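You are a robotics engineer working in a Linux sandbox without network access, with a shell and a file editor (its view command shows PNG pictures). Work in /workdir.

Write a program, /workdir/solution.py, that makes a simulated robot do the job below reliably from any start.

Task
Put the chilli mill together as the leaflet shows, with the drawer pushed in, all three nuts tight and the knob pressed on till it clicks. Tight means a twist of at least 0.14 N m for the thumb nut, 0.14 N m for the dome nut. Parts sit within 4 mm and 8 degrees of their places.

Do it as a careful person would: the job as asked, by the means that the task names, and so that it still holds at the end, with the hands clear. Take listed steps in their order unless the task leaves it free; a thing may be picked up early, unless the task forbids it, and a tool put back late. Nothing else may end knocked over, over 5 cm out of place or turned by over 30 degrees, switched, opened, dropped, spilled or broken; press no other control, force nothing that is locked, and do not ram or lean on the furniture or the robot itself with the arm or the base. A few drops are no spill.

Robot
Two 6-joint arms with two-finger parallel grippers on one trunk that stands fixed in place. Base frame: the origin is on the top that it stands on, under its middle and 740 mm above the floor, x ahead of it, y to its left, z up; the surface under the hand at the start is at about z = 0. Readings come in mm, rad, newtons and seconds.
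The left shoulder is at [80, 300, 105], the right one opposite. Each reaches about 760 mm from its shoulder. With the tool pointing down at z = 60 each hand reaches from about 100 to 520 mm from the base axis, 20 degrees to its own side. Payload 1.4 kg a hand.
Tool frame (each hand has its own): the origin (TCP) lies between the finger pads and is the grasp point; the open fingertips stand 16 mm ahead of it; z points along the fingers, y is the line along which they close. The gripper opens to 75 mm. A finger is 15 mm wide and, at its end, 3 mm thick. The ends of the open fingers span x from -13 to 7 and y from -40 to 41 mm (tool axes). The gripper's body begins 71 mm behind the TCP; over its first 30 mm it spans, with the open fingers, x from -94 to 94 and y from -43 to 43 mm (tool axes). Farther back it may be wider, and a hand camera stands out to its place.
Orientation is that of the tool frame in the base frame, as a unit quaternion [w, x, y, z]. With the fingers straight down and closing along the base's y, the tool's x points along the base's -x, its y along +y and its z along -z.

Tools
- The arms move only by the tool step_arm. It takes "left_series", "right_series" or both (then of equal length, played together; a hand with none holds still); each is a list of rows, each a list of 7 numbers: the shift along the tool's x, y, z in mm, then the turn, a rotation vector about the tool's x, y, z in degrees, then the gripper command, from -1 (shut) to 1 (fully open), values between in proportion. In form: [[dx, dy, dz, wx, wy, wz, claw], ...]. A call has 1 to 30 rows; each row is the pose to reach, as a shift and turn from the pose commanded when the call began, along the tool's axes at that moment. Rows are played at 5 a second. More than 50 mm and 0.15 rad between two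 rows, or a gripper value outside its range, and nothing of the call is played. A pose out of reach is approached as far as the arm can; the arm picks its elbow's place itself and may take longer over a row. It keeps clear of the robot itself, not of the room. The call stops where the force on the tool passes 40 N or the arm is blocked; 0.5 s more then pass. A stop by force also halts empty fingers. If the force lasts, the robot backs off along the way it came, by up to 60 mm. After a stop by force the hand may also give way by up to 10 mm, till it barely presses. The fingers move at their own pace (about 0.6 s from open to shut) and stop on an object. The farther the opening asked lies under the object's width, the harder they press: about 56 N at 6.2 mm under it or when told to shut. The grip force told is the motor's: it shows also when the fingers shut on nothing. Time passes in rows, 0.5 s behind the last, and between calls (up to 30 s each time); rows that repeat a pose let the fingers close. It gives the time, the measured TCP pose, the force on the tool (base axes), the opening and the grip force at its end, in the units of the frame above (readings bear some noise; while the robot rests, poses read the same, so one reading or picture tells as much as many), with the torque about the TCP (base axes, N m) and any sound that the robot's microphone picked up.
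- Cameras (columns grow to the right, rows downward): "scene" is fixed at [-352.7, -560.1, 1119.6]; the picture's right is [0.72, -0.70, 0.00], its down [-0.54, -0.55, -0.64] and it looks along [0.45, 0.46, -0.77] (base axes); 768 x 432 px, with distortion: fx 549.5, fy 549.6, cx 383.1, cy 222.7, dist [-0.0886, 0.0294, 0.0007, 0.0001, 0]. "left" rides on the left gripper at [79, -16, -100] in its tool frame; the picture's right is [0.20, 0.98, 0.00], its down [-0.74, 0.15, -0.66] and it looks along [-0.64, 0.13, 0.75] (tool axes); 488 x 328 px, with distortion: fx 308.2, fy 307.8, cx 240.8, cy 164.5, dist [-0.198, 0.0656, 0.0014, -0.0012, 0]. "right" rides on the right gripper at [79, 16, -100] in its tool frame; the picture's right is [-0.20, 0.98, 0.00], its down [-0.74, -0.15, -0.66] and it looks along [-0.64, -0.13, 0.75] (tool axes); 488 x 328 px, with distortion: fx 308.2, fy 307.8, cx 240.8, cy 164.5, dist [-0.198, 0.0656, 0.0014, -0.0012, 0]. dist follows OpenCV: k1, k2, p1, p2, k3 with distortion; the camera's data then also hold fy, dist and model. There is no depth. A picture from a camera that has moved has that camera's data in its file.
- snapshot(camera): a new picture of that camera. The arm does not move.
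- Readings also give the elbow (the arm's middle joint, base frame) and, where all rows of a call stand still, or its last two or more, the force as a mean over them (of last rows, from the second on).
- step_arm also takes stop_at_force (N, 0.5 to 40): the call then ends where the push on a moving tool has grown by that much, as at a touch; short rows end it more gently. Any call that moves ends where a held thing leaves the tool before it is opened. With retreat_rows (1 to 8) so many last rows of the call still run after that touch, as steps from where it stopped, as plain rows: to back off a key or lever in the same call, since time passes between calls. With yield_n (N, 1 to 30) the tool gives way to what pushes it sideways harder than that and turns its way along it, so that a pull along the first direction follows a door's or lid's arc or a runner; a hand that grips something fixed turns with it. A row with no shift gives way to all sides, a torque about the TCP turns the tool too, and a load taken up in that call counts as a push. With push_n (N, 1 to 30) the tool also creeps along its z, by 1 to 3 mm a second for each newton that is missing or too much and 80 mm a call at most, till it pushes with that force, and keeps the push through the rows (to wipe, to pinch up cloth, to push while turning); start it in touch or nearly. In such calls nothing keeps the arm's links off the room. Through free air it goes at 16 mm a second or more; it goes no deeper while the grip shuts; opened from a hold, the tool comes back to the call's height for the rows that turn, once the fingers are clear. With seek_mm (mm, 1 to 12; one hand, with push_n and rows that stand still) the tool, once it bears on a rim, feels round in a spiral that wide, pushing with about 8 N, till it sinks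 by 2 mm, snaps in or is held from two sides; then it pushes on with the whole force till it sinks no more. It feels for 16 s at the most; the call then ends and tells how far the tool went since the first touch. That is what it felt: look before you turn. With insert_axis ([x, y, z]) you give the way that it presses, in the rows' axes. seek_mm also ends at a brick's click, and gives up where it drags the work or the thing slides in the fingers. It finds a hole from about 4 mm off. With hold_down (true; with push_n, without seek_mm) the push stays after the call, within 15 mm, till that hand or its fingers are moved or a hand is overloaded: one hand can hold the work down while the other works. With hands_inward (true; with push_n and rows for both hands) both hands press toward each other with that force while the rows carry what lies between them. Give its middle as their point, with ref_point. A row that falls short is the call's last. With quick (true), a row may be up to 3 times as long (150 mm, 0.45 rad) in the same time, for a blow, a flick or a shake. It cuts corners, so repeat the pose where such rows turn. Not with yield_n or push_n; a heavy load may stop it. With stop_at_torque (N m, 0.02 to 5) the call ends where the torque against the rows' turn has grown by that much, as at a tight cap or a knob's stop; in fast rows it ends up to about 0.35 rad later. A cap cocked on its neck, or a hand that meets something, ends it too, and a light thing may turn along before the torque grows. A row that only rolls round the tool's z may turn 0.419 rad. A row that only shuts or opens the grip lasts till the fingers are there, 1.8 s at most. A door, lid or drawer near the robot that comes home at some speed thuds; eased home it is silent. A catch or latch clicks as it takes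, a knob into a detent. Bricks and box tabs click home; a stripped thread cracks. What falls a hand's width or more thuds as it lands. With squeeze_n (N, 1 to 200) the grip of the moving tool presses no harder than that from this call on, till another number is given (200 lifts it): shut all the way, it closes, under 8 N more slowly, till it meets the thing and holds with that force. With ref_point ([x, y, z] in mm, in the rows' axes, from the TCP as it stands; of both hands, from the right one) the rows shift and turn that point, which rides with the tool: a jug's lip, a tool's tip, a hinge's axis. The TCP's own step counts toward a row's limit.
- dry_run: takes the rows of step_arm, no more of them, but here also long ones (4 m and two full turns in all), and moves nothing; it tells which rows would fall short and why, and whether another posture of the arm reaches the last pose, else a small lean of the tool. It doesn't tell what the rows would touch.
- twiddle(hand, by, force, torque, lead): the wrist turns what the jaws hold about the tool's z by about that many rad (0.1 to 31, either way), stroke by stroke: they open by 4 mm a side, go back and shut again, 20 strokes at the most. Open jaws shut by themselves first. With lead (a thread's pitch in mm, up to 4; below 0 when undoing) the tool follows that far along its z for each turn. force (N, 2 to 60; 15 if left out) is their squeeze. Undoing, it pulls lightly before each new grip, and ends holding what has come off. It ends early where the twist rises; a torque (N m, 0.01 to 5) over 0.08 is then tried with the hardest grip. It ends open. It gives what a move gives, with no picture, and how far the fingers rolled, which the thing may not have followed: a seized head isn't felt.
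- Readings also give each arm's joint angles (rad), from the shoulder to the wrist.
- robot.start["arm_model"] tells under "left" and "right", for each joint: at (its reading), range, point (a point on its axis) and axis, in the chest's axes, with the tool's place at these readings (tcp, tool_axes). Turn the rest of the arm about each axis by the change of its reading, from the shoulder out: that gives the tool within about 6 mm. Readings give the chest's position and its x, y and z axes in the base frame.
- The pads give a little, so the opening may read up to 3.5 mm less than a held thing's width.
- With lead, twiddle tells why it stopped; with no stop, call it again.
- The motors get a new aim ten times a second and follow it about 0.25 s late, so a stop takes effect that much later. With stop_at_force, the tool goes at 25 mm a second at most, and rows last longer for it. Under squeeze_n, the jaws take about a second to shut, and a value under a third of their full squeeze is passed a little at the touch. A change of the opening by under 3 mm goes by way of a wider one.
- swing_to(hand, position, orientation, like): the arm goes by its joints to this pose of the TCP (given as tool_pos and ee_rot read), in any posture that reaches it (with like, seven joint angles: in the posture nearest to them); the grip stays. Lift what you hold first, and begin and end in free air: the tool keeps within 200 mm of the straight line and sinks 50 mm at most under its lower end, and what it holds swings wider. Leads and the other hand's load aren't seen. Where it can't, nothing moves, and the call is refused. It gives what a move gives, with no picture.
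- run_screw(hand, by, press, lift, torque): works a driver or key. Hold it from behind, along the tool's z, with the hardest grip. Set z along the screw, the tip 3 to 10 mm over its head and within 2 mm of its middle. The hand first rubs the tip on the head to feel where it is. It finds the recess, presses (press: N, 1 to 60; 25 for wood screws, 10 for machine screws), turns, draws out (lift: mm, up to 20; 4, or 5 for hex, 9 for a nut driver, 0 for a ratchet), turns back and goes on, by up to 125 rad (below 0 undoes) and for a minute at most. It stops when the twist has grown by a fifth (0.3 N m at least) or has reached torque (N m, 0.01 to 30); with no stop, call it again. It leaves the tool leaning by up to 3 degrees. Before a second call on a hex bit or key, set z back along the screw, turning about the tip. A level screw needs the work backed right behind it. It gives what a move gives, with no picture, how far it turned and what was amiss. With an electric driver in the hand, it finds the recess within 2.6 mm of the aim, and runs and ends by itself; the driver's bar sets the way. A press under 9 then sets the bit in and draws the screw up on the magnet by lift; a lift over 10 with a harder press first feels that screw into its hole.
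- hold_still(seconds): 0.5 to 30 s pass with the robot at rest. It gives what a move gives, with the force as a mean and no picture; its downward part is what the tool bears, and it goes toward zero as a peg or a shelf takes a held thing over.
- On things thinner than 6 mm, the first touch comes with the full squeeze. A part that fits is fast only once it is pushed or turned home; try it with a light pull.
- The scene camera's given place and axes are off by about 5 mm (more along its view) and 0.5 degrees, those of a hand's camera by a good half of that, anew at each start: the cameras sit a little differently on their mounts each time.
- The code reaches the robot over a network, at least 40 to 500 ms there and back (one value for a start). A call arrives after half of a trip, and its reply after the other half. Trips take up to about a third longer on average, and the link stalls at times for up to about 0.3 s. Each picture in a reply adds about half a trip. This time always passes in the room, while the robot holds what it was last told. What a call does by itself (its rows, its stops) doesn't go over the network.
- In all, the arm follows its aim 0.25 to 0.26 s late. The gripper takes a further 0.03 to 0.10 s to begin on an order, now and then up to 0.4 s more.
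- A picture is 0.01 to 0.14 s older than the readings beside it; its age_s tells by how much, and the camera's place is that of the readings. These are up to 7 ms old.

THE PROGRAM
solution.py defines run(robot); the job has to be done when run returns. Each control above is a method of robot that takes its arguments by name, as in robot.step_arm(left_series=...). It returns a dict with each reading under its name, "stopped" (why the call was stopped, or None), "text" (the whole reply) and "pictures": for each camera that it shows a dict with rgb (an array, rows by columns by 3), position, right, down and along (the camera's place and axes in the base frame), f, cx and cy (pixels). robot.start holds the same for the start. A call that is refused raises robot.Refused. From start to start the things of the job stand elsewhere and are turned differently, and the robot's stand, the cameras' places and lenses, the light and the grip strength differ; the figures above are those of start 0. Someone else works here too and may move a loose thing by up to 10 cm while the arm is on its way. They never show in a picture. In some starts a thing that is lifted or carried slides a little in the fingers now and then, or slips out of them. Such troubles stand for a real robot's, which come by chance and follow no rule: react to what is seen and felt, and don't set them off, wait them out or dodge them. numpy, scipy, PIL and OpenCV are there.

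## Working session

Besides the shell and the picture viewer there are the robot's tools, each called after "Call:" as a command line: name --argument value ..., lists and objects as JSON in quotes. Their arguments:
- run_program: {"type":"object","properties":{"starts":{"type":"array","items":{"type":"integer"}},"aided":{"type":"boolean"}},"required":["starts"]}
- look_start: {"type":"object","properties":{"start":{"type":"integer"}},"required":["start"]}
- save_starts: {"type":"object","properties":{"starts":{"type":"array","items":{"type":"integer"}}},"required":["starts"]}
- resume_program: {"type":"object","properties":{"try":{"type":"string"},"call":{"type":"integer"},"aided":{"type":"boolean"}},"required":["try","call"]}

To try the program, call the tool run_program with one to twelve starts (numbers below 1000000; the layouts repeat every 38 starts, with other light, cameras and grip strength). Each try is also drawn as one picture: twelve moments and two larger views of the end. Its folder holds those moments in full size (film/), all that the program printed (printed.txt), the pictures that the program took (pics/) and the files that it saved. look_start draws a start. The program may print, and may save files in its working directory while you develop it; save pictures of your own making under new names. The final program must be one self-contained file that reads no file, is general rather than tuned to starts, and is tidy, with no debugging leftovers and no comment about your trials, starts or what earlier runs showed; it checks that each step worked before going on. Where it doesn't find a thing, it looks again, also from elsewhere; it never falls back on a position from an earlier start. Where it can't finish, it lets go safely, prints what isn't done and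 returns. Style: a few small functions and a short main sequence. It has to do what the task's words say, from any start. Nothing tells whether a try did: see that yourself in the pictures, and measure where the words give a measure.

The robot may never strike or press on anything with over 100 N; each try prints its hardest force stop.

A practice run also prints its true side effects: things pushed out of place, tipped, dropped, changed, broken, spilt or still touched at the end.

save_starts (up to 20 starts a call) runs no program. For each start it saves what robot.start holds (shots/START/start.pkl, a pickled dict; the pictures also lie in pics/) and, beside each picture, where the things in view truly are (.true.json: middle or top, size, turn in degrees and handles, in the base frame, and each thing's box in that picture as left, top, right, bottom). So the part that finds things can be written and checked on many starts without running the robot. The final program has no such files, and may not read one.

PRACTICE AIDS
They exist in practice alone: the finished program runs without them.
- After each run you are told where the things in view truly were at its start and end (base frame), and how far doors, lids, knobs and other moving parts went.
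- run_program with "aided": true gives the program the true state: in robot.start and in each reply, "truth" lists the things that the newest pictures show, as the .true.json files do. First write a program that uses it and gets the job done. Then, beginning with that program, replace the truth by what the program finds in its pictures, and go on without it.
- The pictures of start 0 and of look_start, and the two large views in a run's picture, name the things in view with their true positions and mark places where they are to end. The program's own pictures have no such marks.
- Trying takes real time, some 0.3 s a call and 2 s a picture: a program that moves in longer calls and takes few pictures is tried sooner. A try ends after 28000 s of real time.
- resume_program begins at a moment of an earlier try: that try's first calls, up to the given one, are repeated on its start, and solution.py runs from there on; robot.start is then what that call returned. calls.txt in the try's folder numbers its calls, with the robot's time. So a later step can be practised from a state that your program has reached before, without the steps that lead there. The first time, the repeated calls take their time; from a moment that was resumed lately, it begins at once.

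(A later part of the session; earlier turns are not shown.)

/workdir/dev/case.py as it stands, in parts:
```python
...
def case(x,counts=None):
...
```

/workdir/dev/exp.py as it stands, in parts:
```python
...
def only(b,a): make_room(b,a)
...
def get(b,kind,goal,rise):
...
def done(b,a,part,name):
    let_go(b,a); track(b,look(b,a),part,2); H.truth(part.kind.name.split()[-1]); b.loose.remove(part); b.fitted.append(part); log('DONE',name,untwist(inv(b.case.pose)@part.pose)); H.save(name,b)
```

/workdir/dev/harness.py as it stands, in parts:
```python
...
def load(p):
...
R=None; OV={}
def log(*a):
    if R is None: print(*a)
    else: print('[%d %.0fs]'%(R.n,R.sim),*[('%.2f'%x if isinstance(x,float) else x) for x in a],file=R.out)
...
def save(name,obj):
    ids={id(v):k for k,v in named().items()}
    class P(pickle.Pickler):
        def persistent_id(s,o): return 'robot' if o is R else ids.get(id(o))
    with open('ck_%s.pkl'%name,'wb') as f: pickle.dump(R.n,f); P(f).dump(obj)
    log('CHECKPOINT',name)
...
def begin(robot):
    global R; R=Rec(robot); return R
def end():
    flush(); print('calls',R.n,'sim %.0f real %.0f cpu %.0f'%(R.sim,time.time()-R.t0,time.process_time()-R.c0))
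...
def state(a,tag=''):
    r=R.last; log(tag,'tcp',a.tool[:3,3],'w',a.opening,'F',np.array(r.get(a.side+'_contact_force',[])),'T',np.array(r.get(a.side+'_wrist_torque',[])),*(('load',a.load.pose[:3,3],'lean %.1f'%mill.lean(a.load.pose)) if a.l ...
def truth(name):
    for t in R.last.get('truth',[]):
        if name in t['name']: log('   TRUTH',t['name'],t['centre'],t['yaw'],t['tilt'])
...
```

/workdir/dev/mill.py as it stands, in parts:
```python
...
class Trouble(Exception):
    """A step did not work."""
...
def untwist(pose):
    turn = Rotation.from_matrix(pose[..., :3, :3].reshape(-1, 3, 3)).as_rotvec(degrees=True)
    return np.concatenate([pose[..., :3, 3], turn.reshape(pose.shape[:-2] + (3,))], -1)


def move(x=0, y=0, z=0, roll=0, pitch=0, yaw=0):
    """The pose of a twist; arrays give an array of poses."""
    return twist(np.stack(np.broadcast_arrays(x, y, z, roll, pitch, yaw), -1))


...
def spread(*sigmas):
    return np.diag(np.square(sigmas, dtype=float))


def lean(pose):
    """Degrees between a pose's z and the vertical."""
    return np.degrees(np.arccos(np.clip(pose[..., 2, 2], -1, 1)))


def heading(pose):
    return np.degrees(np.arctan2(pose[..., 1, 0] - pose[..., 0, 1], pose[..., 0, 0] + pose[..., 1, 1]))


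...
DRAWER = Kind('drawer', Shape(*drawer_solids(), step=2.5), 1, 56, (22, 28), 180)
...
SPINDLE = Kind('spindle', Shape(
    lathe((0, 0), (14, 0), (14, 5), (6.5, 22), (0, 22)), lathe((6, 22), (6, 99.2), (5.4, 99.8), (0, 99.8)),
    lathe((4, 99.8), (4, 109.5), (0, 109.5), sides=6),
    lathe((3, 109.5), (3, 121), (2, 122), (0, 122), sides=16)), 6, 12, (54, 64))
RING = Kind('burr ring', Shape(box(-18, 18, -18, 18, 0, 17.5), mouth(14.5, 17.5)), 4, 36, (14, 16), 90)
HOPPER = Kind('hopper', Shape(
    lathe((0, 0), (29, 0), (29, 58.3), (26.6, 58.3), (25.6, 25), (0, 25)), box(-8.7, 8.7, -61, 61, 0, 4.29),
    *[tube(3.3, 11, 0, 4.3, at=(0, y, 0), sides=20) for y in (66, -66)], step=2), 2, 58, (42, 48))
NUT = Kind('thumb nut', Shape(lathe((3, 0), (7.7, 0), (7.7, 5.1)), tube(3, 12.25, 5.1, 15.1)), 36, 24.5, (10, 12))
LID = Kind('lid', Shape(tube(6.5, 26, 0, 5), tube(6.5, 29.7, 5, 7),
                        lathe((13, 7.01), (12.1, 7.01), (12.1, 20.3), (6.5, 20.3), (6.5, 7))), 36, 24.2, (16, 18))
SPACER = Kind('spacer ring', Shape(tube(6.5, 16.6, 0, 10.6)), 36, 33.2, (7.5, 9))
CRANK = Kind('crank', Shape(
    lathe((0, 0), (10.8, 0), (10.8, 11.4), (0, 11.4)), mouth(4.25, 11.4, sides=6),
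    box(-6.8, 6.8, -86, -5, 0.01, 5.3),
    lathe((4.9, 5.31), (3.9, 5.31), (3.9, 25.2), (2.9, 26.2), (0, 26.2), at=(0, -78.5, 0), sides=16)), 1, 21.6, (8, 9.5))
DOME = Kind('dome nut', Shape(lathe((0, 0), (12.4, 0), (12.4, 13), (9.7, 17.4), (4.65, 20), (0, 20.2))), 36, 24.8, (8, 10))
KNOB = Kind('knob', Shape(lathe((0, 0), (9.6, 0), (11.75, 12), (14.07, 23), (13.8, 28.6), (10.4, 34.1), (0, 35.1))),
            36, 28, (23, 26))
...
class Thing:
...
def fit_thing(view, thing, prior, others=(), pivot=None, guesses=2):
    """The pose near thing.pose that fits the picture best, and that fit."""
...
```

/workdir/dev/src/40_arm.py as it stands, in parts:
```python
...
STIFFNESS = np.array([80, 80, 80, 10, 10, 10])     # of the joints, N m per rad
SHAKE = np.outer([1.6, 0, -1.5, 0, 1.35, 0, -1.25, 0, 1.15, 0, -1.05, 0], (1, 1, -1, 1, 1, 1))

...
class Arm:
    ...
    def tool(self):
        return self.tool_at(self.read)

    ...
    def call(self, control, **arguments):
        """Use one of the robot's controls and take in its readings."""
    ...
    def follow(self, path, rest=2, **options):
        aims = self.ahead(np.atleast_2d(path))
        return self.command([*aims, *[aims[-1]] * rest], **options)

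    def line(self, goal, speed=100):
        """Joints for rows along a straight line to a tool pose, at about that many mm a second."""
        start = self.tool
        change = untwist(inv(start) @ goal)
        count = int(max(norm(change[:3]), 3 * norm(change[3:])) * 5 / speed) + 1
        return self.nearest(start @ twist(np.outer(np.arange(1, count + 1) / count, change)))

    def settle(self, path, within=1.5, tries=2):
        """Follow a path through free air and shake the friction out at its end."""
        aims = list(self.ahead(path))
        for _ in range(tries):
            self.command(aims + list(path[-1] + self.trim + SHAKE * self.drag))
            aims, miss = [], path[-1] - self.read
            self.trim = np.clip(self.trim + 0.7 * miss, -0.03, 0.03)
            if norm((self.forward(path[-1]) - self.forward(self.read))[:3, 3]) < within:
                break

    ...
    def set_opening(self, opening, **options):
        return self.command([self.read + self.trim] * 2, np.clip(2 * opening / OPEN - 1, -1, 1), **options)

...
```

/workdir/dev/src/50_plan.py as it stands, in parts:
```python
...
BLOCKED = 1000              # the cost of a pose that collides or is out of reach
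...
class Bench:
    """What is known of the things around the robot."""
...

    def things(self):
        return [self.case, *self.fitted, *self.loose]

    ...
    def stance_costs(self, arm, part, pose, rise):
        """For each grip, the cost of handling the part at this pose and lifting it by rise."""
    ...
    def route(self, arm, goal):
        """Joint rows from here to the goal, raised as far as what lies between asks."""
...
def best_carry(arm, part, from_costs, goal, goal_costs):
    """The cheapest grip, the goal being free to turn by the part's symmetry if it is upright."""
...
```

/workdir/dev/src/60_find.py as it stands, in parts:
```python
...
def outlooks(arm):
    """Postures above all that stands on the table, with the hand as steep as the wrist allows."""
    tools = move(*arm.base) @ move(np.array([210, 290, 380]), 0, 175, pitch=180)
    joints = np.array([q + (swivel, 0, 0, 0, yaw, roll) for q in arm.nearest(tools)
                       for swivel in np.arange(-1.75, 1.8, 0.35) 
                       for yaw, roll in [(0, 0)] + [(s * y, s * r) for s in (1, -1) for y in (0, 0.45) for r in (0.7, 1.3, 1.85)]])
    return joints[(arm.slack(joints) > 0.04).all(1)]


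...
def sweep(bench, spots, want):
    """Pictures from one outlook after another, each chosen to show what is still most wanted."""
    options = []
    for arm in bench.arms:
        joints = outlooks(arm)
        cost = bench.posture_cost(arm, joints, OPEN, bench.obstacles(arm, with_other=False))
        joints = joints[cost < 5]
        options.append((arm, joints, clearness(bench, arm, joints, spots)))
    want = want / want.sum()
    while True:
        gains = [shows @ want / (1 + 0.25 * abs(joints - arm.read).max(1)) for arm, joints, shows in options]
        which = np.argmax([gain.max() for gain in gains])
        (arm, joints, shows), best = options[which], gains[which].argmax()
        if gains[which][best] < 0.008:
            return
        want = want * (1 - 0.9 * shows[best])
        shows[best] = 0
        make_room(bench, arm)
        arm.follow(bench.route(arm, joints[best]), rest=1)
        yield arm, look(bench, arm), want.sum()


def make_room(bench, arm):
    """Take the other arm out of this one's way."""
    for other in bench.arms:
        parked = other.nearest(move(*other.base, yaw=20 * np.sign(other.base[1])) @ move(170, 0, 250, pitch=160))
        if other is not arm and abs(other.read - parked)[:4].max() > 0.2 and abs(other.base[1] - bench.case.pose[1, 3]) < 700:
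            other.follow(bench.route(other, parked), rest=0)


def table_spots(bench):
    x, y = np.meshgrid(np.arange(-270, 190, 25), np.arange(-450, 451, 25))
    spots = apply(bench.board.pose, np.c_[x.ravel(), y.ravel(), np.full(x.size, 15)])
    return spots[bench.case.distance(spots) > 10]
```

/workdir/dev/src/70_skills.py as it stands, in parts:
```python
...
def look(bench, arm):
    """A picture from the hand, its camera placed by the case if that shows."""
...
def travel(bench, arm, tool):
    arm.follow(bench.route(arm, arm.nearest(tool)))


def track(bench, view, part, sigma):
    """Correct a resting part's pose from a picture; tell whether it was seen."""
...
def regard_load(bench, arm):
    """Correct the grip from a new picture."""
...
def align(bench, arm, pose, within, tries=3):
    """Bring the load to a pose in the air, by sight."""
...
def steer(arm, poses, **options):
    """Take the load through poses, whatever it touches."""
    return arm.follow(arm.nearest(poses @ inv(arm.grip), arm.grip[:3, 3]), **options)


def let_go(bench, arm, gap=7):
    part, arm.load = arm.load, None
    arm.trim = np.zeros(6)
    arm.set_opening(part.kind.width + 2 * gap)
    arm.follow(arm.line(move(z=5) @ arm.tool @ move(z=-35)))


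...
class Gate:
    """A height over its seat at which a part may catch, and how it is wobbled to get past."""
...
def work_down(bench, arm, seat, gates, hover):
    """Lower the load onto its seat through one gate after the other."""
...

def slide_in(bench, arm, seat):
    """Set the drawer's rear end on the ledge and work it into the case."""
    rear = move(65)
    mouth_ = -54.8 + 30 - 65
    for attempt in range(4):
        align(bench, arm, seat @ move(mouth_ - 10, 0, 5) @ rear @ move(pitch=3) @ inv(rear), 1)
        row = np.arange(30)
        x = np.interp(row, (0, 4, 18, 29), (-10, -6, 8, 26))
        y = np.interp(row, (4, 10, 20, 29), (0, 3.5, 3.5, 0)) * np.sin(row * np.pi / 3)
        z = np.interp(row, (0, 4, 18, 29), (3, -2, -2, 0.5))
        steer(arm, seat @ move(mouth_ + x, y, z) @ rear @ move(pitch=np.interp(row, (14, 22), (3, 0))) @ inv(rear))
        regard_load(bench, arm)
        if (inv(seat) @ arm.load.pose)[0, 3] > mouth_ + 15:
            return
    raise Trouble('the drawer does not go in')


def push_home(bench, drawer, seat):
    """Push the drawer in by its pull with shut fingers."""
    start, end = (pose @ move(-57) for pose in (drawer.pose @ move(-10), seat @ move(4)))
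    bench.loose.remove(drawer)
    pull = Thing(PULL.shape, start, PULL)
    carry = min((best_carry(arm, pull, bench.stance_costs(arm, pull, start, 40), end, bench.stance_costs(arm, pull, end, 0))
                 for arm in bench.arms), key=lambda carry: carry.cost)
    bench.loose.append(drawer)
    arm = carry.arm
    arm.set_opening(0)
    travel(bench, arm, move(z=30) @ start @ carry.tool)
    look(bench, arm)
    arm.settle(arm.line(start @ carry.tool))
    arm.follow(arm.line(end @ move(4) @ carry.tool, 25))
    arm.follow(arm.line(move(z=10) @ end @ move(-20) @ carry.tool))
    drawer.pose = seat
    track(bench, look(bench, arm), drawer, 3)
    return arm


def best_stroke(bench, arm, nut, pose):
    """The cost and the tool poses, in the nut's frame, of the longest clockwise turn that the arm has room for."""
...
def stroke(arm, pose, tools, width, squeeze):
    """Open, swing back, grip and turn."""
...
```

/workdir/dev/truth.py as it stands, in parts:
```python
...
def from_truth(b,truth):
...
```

```bash
cd /workdir/dev; cat harness.py truth.py exp.py o.sh z.py build.py; cat ../solution.py
```

```text
import os,sys,pickle,time,io
import numpy as np, cv2
import mill
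np.set_printoptions(precision=2,suppress=True,linewidth=170)
class Rec:
    def __init__(s,robot,n0=0):
        s._r=robot; s.start=robot.start; s.Refused=robot.Refused; s.n=n0; s.f=open('log.pkl','wb'); s.t0=time.time(); s.c0=time.process_time(); s.sim=robot.start.get('time',0); s.pic=None; s.out=open('out.txt','w',buffering=1)
        pickle.dump(('start',{},robot.start,0),s.f); os.makedirs('ov',exist_ok=True)
    def __getattr__(s,n):
        f=getattr(s._r,n)
        def g(**k):
            flush(); t=time.time(); r=f(**k); s.n+=1; s.sim=r.get('time',s.sim); s.last=r
            q=dict(r)
            if 'pictures' in q: q['pictures']={c:{a:(b if a!='rgb' else cv2.imencode('.png',b)[1]) for a,b in p.items()} for c,p in q['pictures'].items()}
            pickle.dump((n,k,q,time.time()-t),s.f); s.f.flush()
            if r.get('stopped'): log('STOP',n,r['stopped'])
            ex=extra(r)
            if ex and n!='snapshot': log('  text:',ex)
            return r
        return g
def extra(r):
    return ' | '.join(l for l in r.get('text','').split('\n') if l and not l.startswith(('left_','right_','time:','chest','left joints','right joints')))[:400]
def load(p):
    out=[]
    with open(p+'/log.pkl','rb') as f:
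        while True:
            try: e=pickle.load(f)
            except (EOFError,pickle.UnpicklingError): return out
            for q in e[2].get('pictures',{}).values():
                if q['rgb'].ndim<3: q['rgb']=cv2.imdecode(q['rgb'],1)
            out.append(e)
R=None; OV={}
def log(*a):
    if R is None: print(*a)
    else: print('[%d %.0fs]'%(R.n,R.sim),*[('%.2f'%x if isinstance(x,float) else x) for x in a],file=R.out)
def flush():
    for v,n,items in OV.values(): cv2.imwrite('ov/%03d.jpg'%n,overlay(v,items),[1,88])
    OV.clear()
def overlay(v,items,k=2):
    im=cv2.resize((255*(v.rgb[...,::-1]/255)**.75).astype(np.uint8),None,fx=k,fy=k,interpolation=cv2.INTER_CUBIC)
    for uv,s in items:
        for p in ((uv+.5)*k-.5).round().astype(int):
            if 0<=p[0]<im.shape[1] and 0<=p[1]<im.shape[0]: im[p[1],p[0]]=(0,255,0) if s>.3 else (0,0,255)
    return im[::-1,::-1] if v.size[0]<600 else im
def mark(view,pts,s=1):
    OV.setdefault(id(view),(view,R.n if R else 0,[]))[2].append((view.pixels(pts),s))
_fit=mill.fit_edges
QUIET=[False]
def fit_edges(view,edges,pivot,prior,guesses=2,start=None):
    f=_fit(view,edges,pivot,prior,guesses,start)
    if R and len(edges) and not QUIET[0] and (start is not None or sys._getframe(1).f_code.co_name!='fit_thing'):
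        mark(view,mill.apply(pivot@mill.twist(f.twist)@mill.inv(pivot),edges[:,0]),f.support)
    return f
mill.fit_edges=fit_edges
def named():
    d={k:v for k,v in vars(mill).items() if isinstance(v,(mill.Shape,mill.Kind))}
    d.update({k+'.shape':v.shape for k,v in d.items() if isinstance(v,mill.Kind)}); return d
def save(name,obj):
    ids={id(v):k for k,v in named().items()}
    class P(pickle.Pickler):
        def persistent_id(s,o): return 'robot' if o is R else ids.get(id(o))
    with open('ck_%s.pkl'%name,'wb') as f: pickle.dump(R.n,f); P(f).dump(obj)
    log('CHECKPOINT',name)
def restore(path,robot=None):
    class U(pickle.Unpickler):
        def persistent_load(s,k): return robot or R if k=='robot' else named()[k]
    with open(path,'rb') as f:
        n=pickle.load(f)
        if R: R.n=n
        return U(f).load()
def begin(robot):
    global R; R=Rec(robot); return R
def end():
    flush(); print('calls',R.n,'sim %.0f real %.0f cpu %.0f'%(R.sim,time.time()-R.t0,time.process_time()-R.c0))
def trace(*names):
    """log calls of mill functions"""
    def wrapf(n,f):
        def g(*a,**k):
            r=f(*a,**k); log(n,[x.kind.name for x in a if isinstance(x,mill.Thing) and x.kind],'->',r if not isinstance(r,mill.Carry) else '%s %.1f tilt %.0f az %.0f'%(r.arm.side,r.cost,180-mill.lean(r.tool),np.degrees(np.arctan2(*(-(r.goal@r.tool)[1::-1,0]))))); return r
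        return g
    for n in names: setattr(mill,n,wrapf(n,getattr(mill,n)))
_ft=mill.fit_thing
def fit_thing(view,thing,*a,**k):
    p,f=_ft(view,thing,*a,**k)
    if not QUIET[0]: log('   fit',thing.kind.name if thing.kind else '','s%d l%d'%(100*f.support,f.length),f.twist,'at',p[:3,3],'lean %.1f yaw %.1f'%(mill.lean(p),mill.heading(p)))
    return p,f
mill.fit_thing=fit_thing
_sight=mill.Arm.sight
def sight(s,*a,**k):
    f=_sight(s,*a,**k)
    if f.length: log('   sight',s.side,'s%d l%d'%(100*f.support,f.length),f.twist)
    return f
mill.Arm.sight=sight
def state(a,tag=''):
    r=R.last; log(tag,'tcp',a.tool[:3,3],'w',a.opening,'F',np.array(r.get(a.side+'_contact_force',[])),'T',np.array(r.get(a.side+'_wrist_torque',[])),*(('load',a.load.pose[:3,3],'lean %.1f'%mill.lean(a.load.pose)) if a.load else ()))
def truth(name):
    for t in R.last.get('truth',[]):
        if name in t['name']: log('   TRUTH',t['name'],t['centre'],t['yaw'],t['tilt'])
_settle=mill.Arm.settle
def settle(s,path,*a,**k):
    _settle(s,path,*a,**k); log('     settle miss',(s.forward(s.read)-s.forward(path[-1]))[:3,3],((s.read-path[-1])*1000).round(0),'trim',(s.trim*1000).round(0),'slack %.2f'%s.slack(s.read).min())
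mill.Arm.settle=settle
START=int(os.getcwd().split('start')[-1].split('_')[0]) if 'runs/' in os.getcwd() else None
import json,glob,numpy as np
import mill; from mill import *
NAMES={'burr ring':(RING,(0,0,9)),'burr spindle':(SPINDLE,(0,0,61)),'crank knob':(KNOB,(0,0,18)),'dome nut':(DOME,(0,0,10)),'hopper lid':(LID,(0,0,10.5)),'mill crank':(CRANK,(0,-36.5,13)),'mill drawer':(DRAWER,(5.6,0,21)),'mill hopper':(HOPPER,(0,0,29)),'spacer ring':(SPACER,(0,0,5.5)),'thumb nut':(NUT,(0,0,7.5))}
def shot_truth(s):
    out=[]
    for f in sorted(glob.glob(f'/workdir/shots/{s}/pics/*.true.json')):
        out+=json.load(open(f))['things']
    return out
def from_truth(b,truth):
    seen=set(); b.loose=[]
    for t in truth:
        key=(t['name'],*np.round(t['centre']))
        if key in seen: continue
        seen.add(key); P=move(*t['centre'],yaw=wrap(t['yaw']+90))
        if t['name']=='mill case': b.case=Thing(CASE,P@move(6,0,-49))
        elif 'board' in t['name']: b.board=Thing(BOARD,P@move(z=-5))
        elif t['name'] in NAMES:
            k,c=NAMES[t['name']]
            if t.get('tilt'): P=move(*t['centre'])@move(pitch=-t['tilt'])@move(yaw=wrap(t['yaw']+90))
            b.loose.append(Thing(k.shape,P@move(*-np.array(c)),k))
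        elif 'dish' in t['name']: b.clutter.append(Thing(Shape(box(-62,62,-100,100,0,35),step=50),move(*t['centre'][:2])))
import harness as H; from harness import log,state
H.trace('plan','align')
from truth import *
def calib(b):
    C=b.case.pose
    for a,sg in zip(b.arms,(1,-1)):
        for p,az,t in (((0,90,170),-30,25),((40,110,170),-80,15)):
            a.follow(b.route(a,a.nearest(C@move(p[0],sg*p[1],p[2],yaw=az*sg)@move(pitch=180-t)))); look(b,a)
        park(b,a)
def park(b,a):
    q=a.nearest(move(260,a.base[1]*1.25,260)@move(pitch=150))
    if abs(q-a.read).max()>.2: a.follow(b.route(a,q),0)
def only(b,a): make_room(b,a)
def _only(b,a):
    for o in b.arms:
        if o is not a: park(b,o)
def refresh(b,part):
    class B: clutter=[]
    t=B(); r=H.R.snapshot(camera='scene'); from_truth(t,r['truth'])
    c=[p for p in t.loose if p.kind is part.kind]
    if c:
        p=min(c,key=lambda p:norm(p.middle-part.middle)); d=norm(p.middle-part.middle)
        if 10<d<110: log('MOVED',d); part.pose=p.pose; return True
def get(b,kind,goal,rise):
    for _ in range(3):
        c,part=min(((plan(b,p,goal,rise),p) for p in b.loose if p.kind is kind),key=lambda x:x[0].cost)
        if c.cost>=BLOCKED: raise Trouble('no plan')
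        a=c.arm; only(b,a); a.set_opening(part.kind.width+26); travel(b,a,move(z=15)@part.pose@c.tool@move(z=-40))
        if not track(b,look(b,a),part,5):
            park(b,a)
            if refresh(b,part): continue
        take(b,part,c); state(a,'taken'); return part,c,a
    raise Trouble('not taken')
def done(b,a,part,name):
    let_go(b,a); track(b,look(b,a),part,2); H.truth(part.kind.name.split()[-1]); b.loose.remove(part); b.fitted.append(part); log('DONE',name,untwist(inv(b.case.pose)@part.pose)); H.save(name,b)
#!/bin/bash
# o.sh RUN lo hi [pattern-to-drop]
f=$(ls -d /workdir/runs/$1* | head -1)/out.txt
awk -v lo=$2 -v hi=$3 '{n=substr($1,2)+0} n>=lo&&n<=hi' $f | grep -vE "${4:-XXXX}" | sed -E 's/ [0-9]+s\]/]/; s/([0-9]\.[0-9])[0-9]/\1/g; s/\. /  /g; s/\.\]/]/g; s/ +/ /g; s/\[ /[/g; s/ \]/]/g' | sed -E 's/ s0\./ s./' | cut -c1-190
"""z.py run:id[,x,y,w] ...  crops of overlays"""
import sys,glob,cv2,numpy as np
ims=[]
for a in sys.argv[1:]:
    r,rest=a.split(':'); v=[int(x) for x in rest.split(',')]; run=sorted(glob.glob('/workdir/runs/%s'%r.replace('_','_start',1)))[-1]
    im=cv2.imread(run+'/ov/%03d.jpg'%v[0])
    if im is None: im=cv2.resize(cv2.imread(glob.glob(run+'/pics/%03d_*.png'%v[0])[0])[::-1,::-1],None,fx=2,fy=2,interpolation=cv2.INTER_CUBIC)
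    if len(v)>1: x,y,w=v[1:]; h=w*3//4; x=int(np.clip(x-w//2,0,im.shape[1]-w)); y=int(np.clip(y-h//2,0,im.shape[0]-h)); im=im[y:y+h,x:x+w]
    else: im=im[:,50:926]
    im=cv2.resize(im,(500,375),interpolation=cv2.INTER_AREA if im.shape[1]>500 else cv2.INTER_CUBIC); cv2.putText(im,a,(3,16),0,.5,(0,255,255),1); ims.append(im)
c=min(3,len(ims))
while len(ims)%c: ims.append(ims[0]*0)
cv2.imwrite('/tmp/a.png',np.vstack([np.hstack(ims[i:i+c]) for i in range(0,len(ims),c)]))
import glob
open('/workdir/dev/mill.py','w').write(''.join(open(f).read() for f in sorted(glob.glob('/workdir/dev/src/*.py'))).rstrip()+'\n')
import os; os.environ['OPENBLAS_NUM_THREADS']='1'
import sys; sys.path.insert(0,'/workdir/dev')
from exp import *
JOBS={2:'srhlpcko',6:'srhlpcok',8:'srhlpcko',11:'srhlpcok',3:'dhn',29:'dhn',4:'dhn',10:'dsrhn'}
ST={'s':(SPINDLE,(0,0,66),[Gate(6.3,2.5,6)],12),'r':(RING,(0,0,72.3),[Gate(116),Gate(7.2,2.5,6,depth=7)],5),
'h':(HOPPER,(0,0,79.5),[Gate(109),Gate(18.5,4.5,depth=19)],5),'n':(NUT,(0,66,83.8),[Gate(14.2,3.5)],5),
'l':(LID,(0,0,132.8),[Gate(55,2,depth=18),Gate(33,3,depth=20),Gate(5,3,2,depth=5)],5),'p':(SPACER,(0,0,153.1),[Gate(35,2,depth=18),Gate(12.7,3,depth=13)],5),
'c':(CRANK,(0,0,163.7),[Gate(24.3,3,depth=10),Gate(11.8,2.5,2,10,12)],5),'o':(DOME,(0,0,175.1),[Gate(12.9,3.5)],5),'k':(KNOB,(0,-78.5,169),[Gate(21,3.5,depth=12)],5)}
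def run(robot):
    b=Bench(H.begin(robot)); from_truth(b,robot.start['truth'])
    try:
        calib(b)
        for j in JOBS[H.START]:
            try: job(b,j)
            except Trouble as e:
                log('TROUBLE',j,e)
                if any(a.load for a in b.arms): break
    finally: H.end()
def job(b,j):
    C=b.case.pose
    if j=='d':
        seat=C@move(-30,0,22); part,c,a=get(b,DRAWER,seat@move(-64),20)
        travel(b,a,seat@move(-108,0,20)@inv(a.grip)); regard_load(b,a); slide_in(b,a,seat); H.truth('drawer'); let_go(b,a); track(b,look(b,a),part,3); H.truth('drawer')
        a=push_home(b,part,seat); H.truth('drawer'); H.truth('case'); b.loose.remove(part); b.fitted.append(part); log('DONE drawer',untwist(inv(C)@part.pose)); H.save('d',b); return
    kind,seat,gates,hover=ST[j]; seat=C@move(*seat)
    if j=='k':
        cr=[p for p in b.fitted if p.kind is CRANK][0]; seat=C@move(z=163.7,yaw=heading(cr.pose))@move(0,-78.5,5.3)
    part,c,a=get(b,kind,seat,gates[0].height+hover+8)
    travel(b,a,c.goal@move(z=gates[0].height+hover+12)@inv(a.grip)); regard_load(b,a)
    work_down(b,a,c.goal,gates,hover); state(a,'down'); H.truth(kind.name.split()[-1]); H.truth('spindle')
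    if j=='k':
        for F in (5,10,15,20,25,30):
            r=press(a,F); log('press',F,r['left_contact_force'],r['right_contact_force']); regard_load(b,a); H.truth('knob')
            if 'click' in r['text']: break
    if j in 'no':
        H.save(j+'0',b); let_go(b,a); b.loose.remove(part); b.fitted.append(part)
        cost,tools=best_stroke(b,a,part,c.goal); log('stroke',cost,len(tools),'span',heading(tools[0]@inv(tools[-1])),'tilt',180-lean(tools[0]))
        pose=c.goal@move(z=(inv(c.goal)@part.pose)[2,3]); travel(b,a,pose@tools[0]@move(z=-30)); look(b,a); a.settle(a.line(pose@tools[0])); zs=[]
        sq=[12]*40; k=0; tight=False
        while k<len(sq):
            r=stroke(a,pose@move(z=-.5),tools,kind.width,sq[k]); T=np.array(r[a.side+'_wrist_torque'])
            log('STROKE',k,sq[k],'T',T,'roll T %.2f'%(T@a.tool[:3,2]),'lag',((a.aim-a.read)*1000).round(0),'F',np.array(r[a.side+'_contact_force']),'w',a.opening,r[a.side+'_gripper_force'])
            if k%2==1 or tight:
                p,f=mill.fit_thing(look(b,a),Thing(kind.shape,pose,kind),spread(.5,.5,2,.5,.5,1),[t for t in b.things() if t is not part]); z=(inv(c.goal)@p)[2,3]; zs.append(z)
                if f.support>.3: pose=c.goal@move(z=z); part.pose=pose
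                for t in H.R.last['truth']:
                    if kind.name in t['name'] and norm(np.array(t['centre'])-part.middle)<20 or 'spindle' in t['name'] or 'case' in t['name']: log('   TRUTH',t['name'],t['centre'],t['yaw'],t['tilt'])
                if not tight and len(zs)>3 and zs[-1]>zs[-4]-.3 and z<2: tight=True; sq=sq[:k+1]+[8,16,20,25,30,40,200]
            k+=1
        a.load,a.grip=part,inv(a.tool)@part.pose; b.fitted.remove(part); b.loose.append(part)
    done(b,a,part,j)
```

View /workdir/start0/pics/000_scene.png

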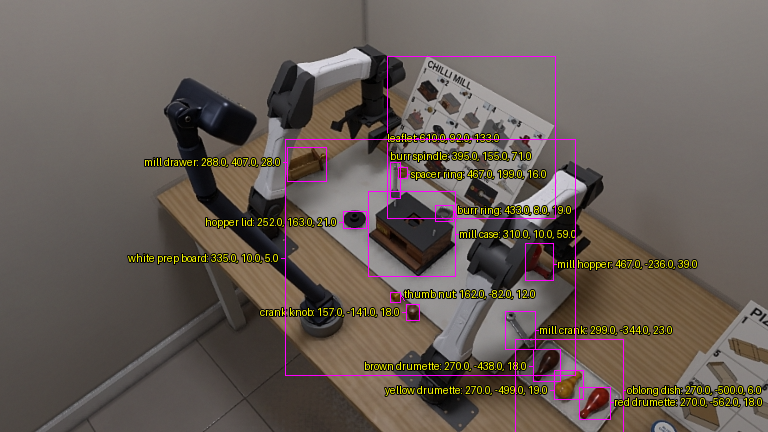

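```bash
cd /workdir/dev; python - <<'E'
import re
def sub(f,a,b):
    s=open('src/'+f).read(); assert a in s,(f,a); open('src/'+f,'w').write(s.replace(a,b))
sub('60_find.py','for y in (0, 0.45)','for y in (0, -0.45)')
sub('60_find.py','''    for arm in bench.arms:
        joints = outlooks(arm)''','''    for arm in bench.near_arms():
        joints = outlooks(arm)''')
sub('60_find.py','''        want = want * (1 - 0.9 * shows[best])
        shows[best] = 0
        make_room(bench, arm)
        arm.follow(bench.route(arm, joints[best]), rest=1)
''','''        shown, shows[best] = shows[best].copy(), 0
        make_room(bench, arm)
        try:
            arm.follow(bench.route(arm, joints[best]), rest=1)
        except Trouble:
            continue
        want = want * (1 - 0.9 * shown)
''')
sub('60_find.py','''    for other in bench.arms:''','''    for other in bench.near_arms():''')
sub('60_find.py',''' and abs(other.base[1] - bench.case.pose[1, 3]) < 700''','')
sub('50_plan.py','''    def things(self):''','''    def near_arms(self):
        return [arm for arm in self.arms if abs(arm.base[1] - self.case.pose[1, 3]) < 700]

    def things(self):''')
sub('40_arm.py','[1.6, 0, -1.5, 0, 1.35, 0, -1.25, 0, 1.15, 0, -1.05, 0]','[1.8, -1.8, 1.6, -1.6, 1.45, -1.45, 1.3, -1.3, 1.15, -1.1, 0, 0]')
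sub('40_arm.py','self.trim + 0.7 * miss','self.trim + 0.4 * miss')
s=open('src/70_skills.py').read()
a=s.index('def slide_in'); b=s.index('def push_home')
s=s[:a]+'''def slide_in(bench, arm, seat):
    """Set the drawer's rear end on the ledge, put one corner into the case and then the other."""
    rear = move(65)
    mouth = seat @ move(-25)
    for attempt in range(4):
        side = 1 if attempt % 2 else -1
        row = np.arange(30)
        x = np.interp(row, (0, 3, 9, 17, 22, 29), (-14, -12, -1, 3, 10, 28))
        y = np.interp(row, (9, 16, 20, 26), (-6, 4, 4, 0)) * side
        z = np.interp(row, (0, 4, 20, 29), (4, -2.5, -2, 0.5))
        yaw = np.interp(row, (15, 22), (-11, 0)) * side + np.interp(row, (19, 22, 29), (0, 2.5, 0)) * (-1) ** row
        poses = mouth @ move(x, y, z, yaw=yaw) @ move(pitch=np.interp(row, (16, 24), (3, 0))) @ inv(rear)
        align(bench, arm, poses[0], 1.5)
        steer(arm, poses)
        regard_load(bench, arm)
        if (inv(mouth) @ arm.load.pose @ rear)[0, 3] > 15:
            return
    raise Trouble('the drawer does not go in')


'''+s[b:]
open('src/70_skills.py','w').write(s)
E
python build.py
cat > /workdir/solution.py <<'E'
import os; os.environ['OPENBLAS_NUM_THREADS']='1'
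import sys; sys.path.insert(0,'/workdir/dev')
from exp import *
JOBS={5:'hn',12:'hN',14:'dt',16:'dt',17:'dhn',18:'so',21:'sco',23:'dso',24:'dhN',28:'thn'}
ST={'s':(SPINDLE,(0,0,66),[Gate(6.3,2.5,6)],12),'r':(RING,(0,0,72.3),[Gate(116),Gate(7.2,2.5,6,depth=7)],5),
'h':(HOPPER,(0,0,79.5),[Gate(109),Gate(18.5,4.5,depth=19)],5),'n':(NUT,(0,66,83.8),[Gate(14.2,3.5)],5),
'l':(LID,(0,0,132.8),[Gate(55,2,depth=18),Gate(33,3,depth=20),Gate(5,3,2,depth=5)],5),'p':(SPACER,(0,0,153.1),[Gate(35,2,depth=18),Gate(12.7,3,depth=13)],5),
'c':(CRANK,(0,0,163.7),[Gate(24.3,3,depth=10),Gate(11.8,2.5,2,10,12)],5),'o':(DOME,(0,0,175.1),[Gate(12.9,3.5)],5),'k':(KNOB,(0,-78.5,169),[Gate(21,3.5,depth=12)],5)}
ST['N']=ST['n']
def run(robot):
    b=Bench(H.begin(robot)); from_truth(b,robot.start['truth'])
    try:
        spots=table_spots(b)
        for k,(a,v,w) in enumerate(sweep(b,spots,np.ones(len(spots)))):
            log('SWEEP',a.side,w)
            if k==12: break
        class B: clutter=[]
        t=B(); tr=list(robot.start['truth'])
        H.save('sweep',b)
        for j in JOBS[H.START]:
            try: job(b,j)
            except Trouble as e:
                log('TROUBLE',j,e)
                if any(a.load for a in b.arms): break
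    finally: H.end()
def job(b,j):
    C=b.case.pose
    if j=='t':
        for p in b.loose:
            c=min((best_carry(a,p,b.stance_costs(a,p,p.pose,30),p.pose,b.stance_costs(a,p,p.pose,30)) for a in b.near_arms()),key=lambda c:c.cost)
            if c.cost<BLOCKED:
                only(b,c.arm); c.arm.set_opening(75); travel(b,c.arm,move(z=15)@p.pose@c.tool@move(z=-30)); track(b,look(b,c.arm),p,5)
        return
    if j=='d':
        seat=C@move(-30,0,22); part,c,a=get(b,DRAWER,seat@move(-64),20)
        travel(b,a,seat@move(-108,0,20)@inv(a.grip)); regard_load(b,a); slide_in(b,a,seat); H.truth('drawer'); let_go(b,a); track(b,look(b,a),part,3); H.truth('drawer')
        a=push_home(b,part,seat); H.truth('drawer'); H.truth('case'); b.loose.remove(part); b.fitted.append(part); log('DONE drawer',untwist(inv(C)@part.pose)); H.save('d',b); return
    kind,seat,gates,hover=ST[j]; seat=C@move(*seat)
    if j=='k':
        cr=[p for p in b.fitted if p.kind is CRANK][0]; seat=C@move(z=163.7,yaw=heading(cr.pose))@move(0,-78.5,5.3)
    part,c,a=get(b,kind,seat,gates[0].height+hover+8)
    travel(b,a,c.goal@move(z=gates[0].height+hover+12)@inv(a.grip)); regard_load(b,a)
    work_down(b,a,c.goal,gates,hover); state(a,'down'); H.truth(kind.name.split()[-1]); H.truth('spindle')
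    if j in 'noN':
        H.save(j+'0',b); let_go(b,a); b.loose.remove(part); b.fitted.append(part)
        cost,tools=best_stroke(b,a,part,c.goal); log('stroke',cost,len(tools),'span',heading(tools[0]@inv(tools[-1])),'tilt',180-lean(tools[0]))
        pose=c.goal@move(z=(inv(c.goal)@part.pose)[2,3]); travel(b,a,pose@tools[0]@move(z=-30)); look(b,a); a.settle(a.line(pose@tools[0])); zs=[]
        def see():
            p,f=mill.fit_thing(look(b,a),Thing(kind.shape,pose,kind),spread(.5,.5,2,.5,.5,1),[t for t in b.things() if t is not part]); z=(inv(c.goal)@p)[2,3]
            for t in H.R.last['truth']:
                if kind.name in t['name'] and norm(np.array(t['centre'])-part.middle)<20 or 'spindle' in t['name'] and j=='o' or 'case' in t['name']: log('   TRUTH',t['name'],t['centre'],t['yaw'],t['tilt'])
            return z,f
        if j=='N':
            for k in range(8):
                r=a.call('twiddle',hand=a.side,by=6.3,force=15,torque=.25,lead=1.0); z,f=see(); state(a,'twiddled %.1f'%z)
            return
        sq=[12]*44; k=0; tight=False
        while k<len(sq):
            r=stroke(a,pose@move(z=-.5),tools,kind.width,sq[k]); T=np.array(r[a.side+'_wrist_torque'])
            log('STROKE',k,sq[k],'T',T,'roll T %.2f'%(T@a.tool[:3,2]),'lag',((a.aim-a.read)*1000).round(0),'F',np.array(r[a.side+'_contact_force']),'w',a.opening,r[a.side+'_gripper_force'])
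            if k%2==1 or tight:
                z,f=see(); zs.append(z)
                if f.support>.3: pose=c.goal@move(z=z); part.pose=pose
                if not tight and len(zs)>3 and zs[-1]>zs[-4]-.3 and z<2: tight=True; sq=sq[:k+1]+[8,16,20,25,30,40,200]
            k+=1
        a.load,a.grip=part,inv(a.tool)@part.pose; b.fitted.remove(part); b.loose.append(part)
    done(b,a,part,j)
E
grep -n "def get" -A3 exp.py >/dev/null
```

```text
(no output)
```

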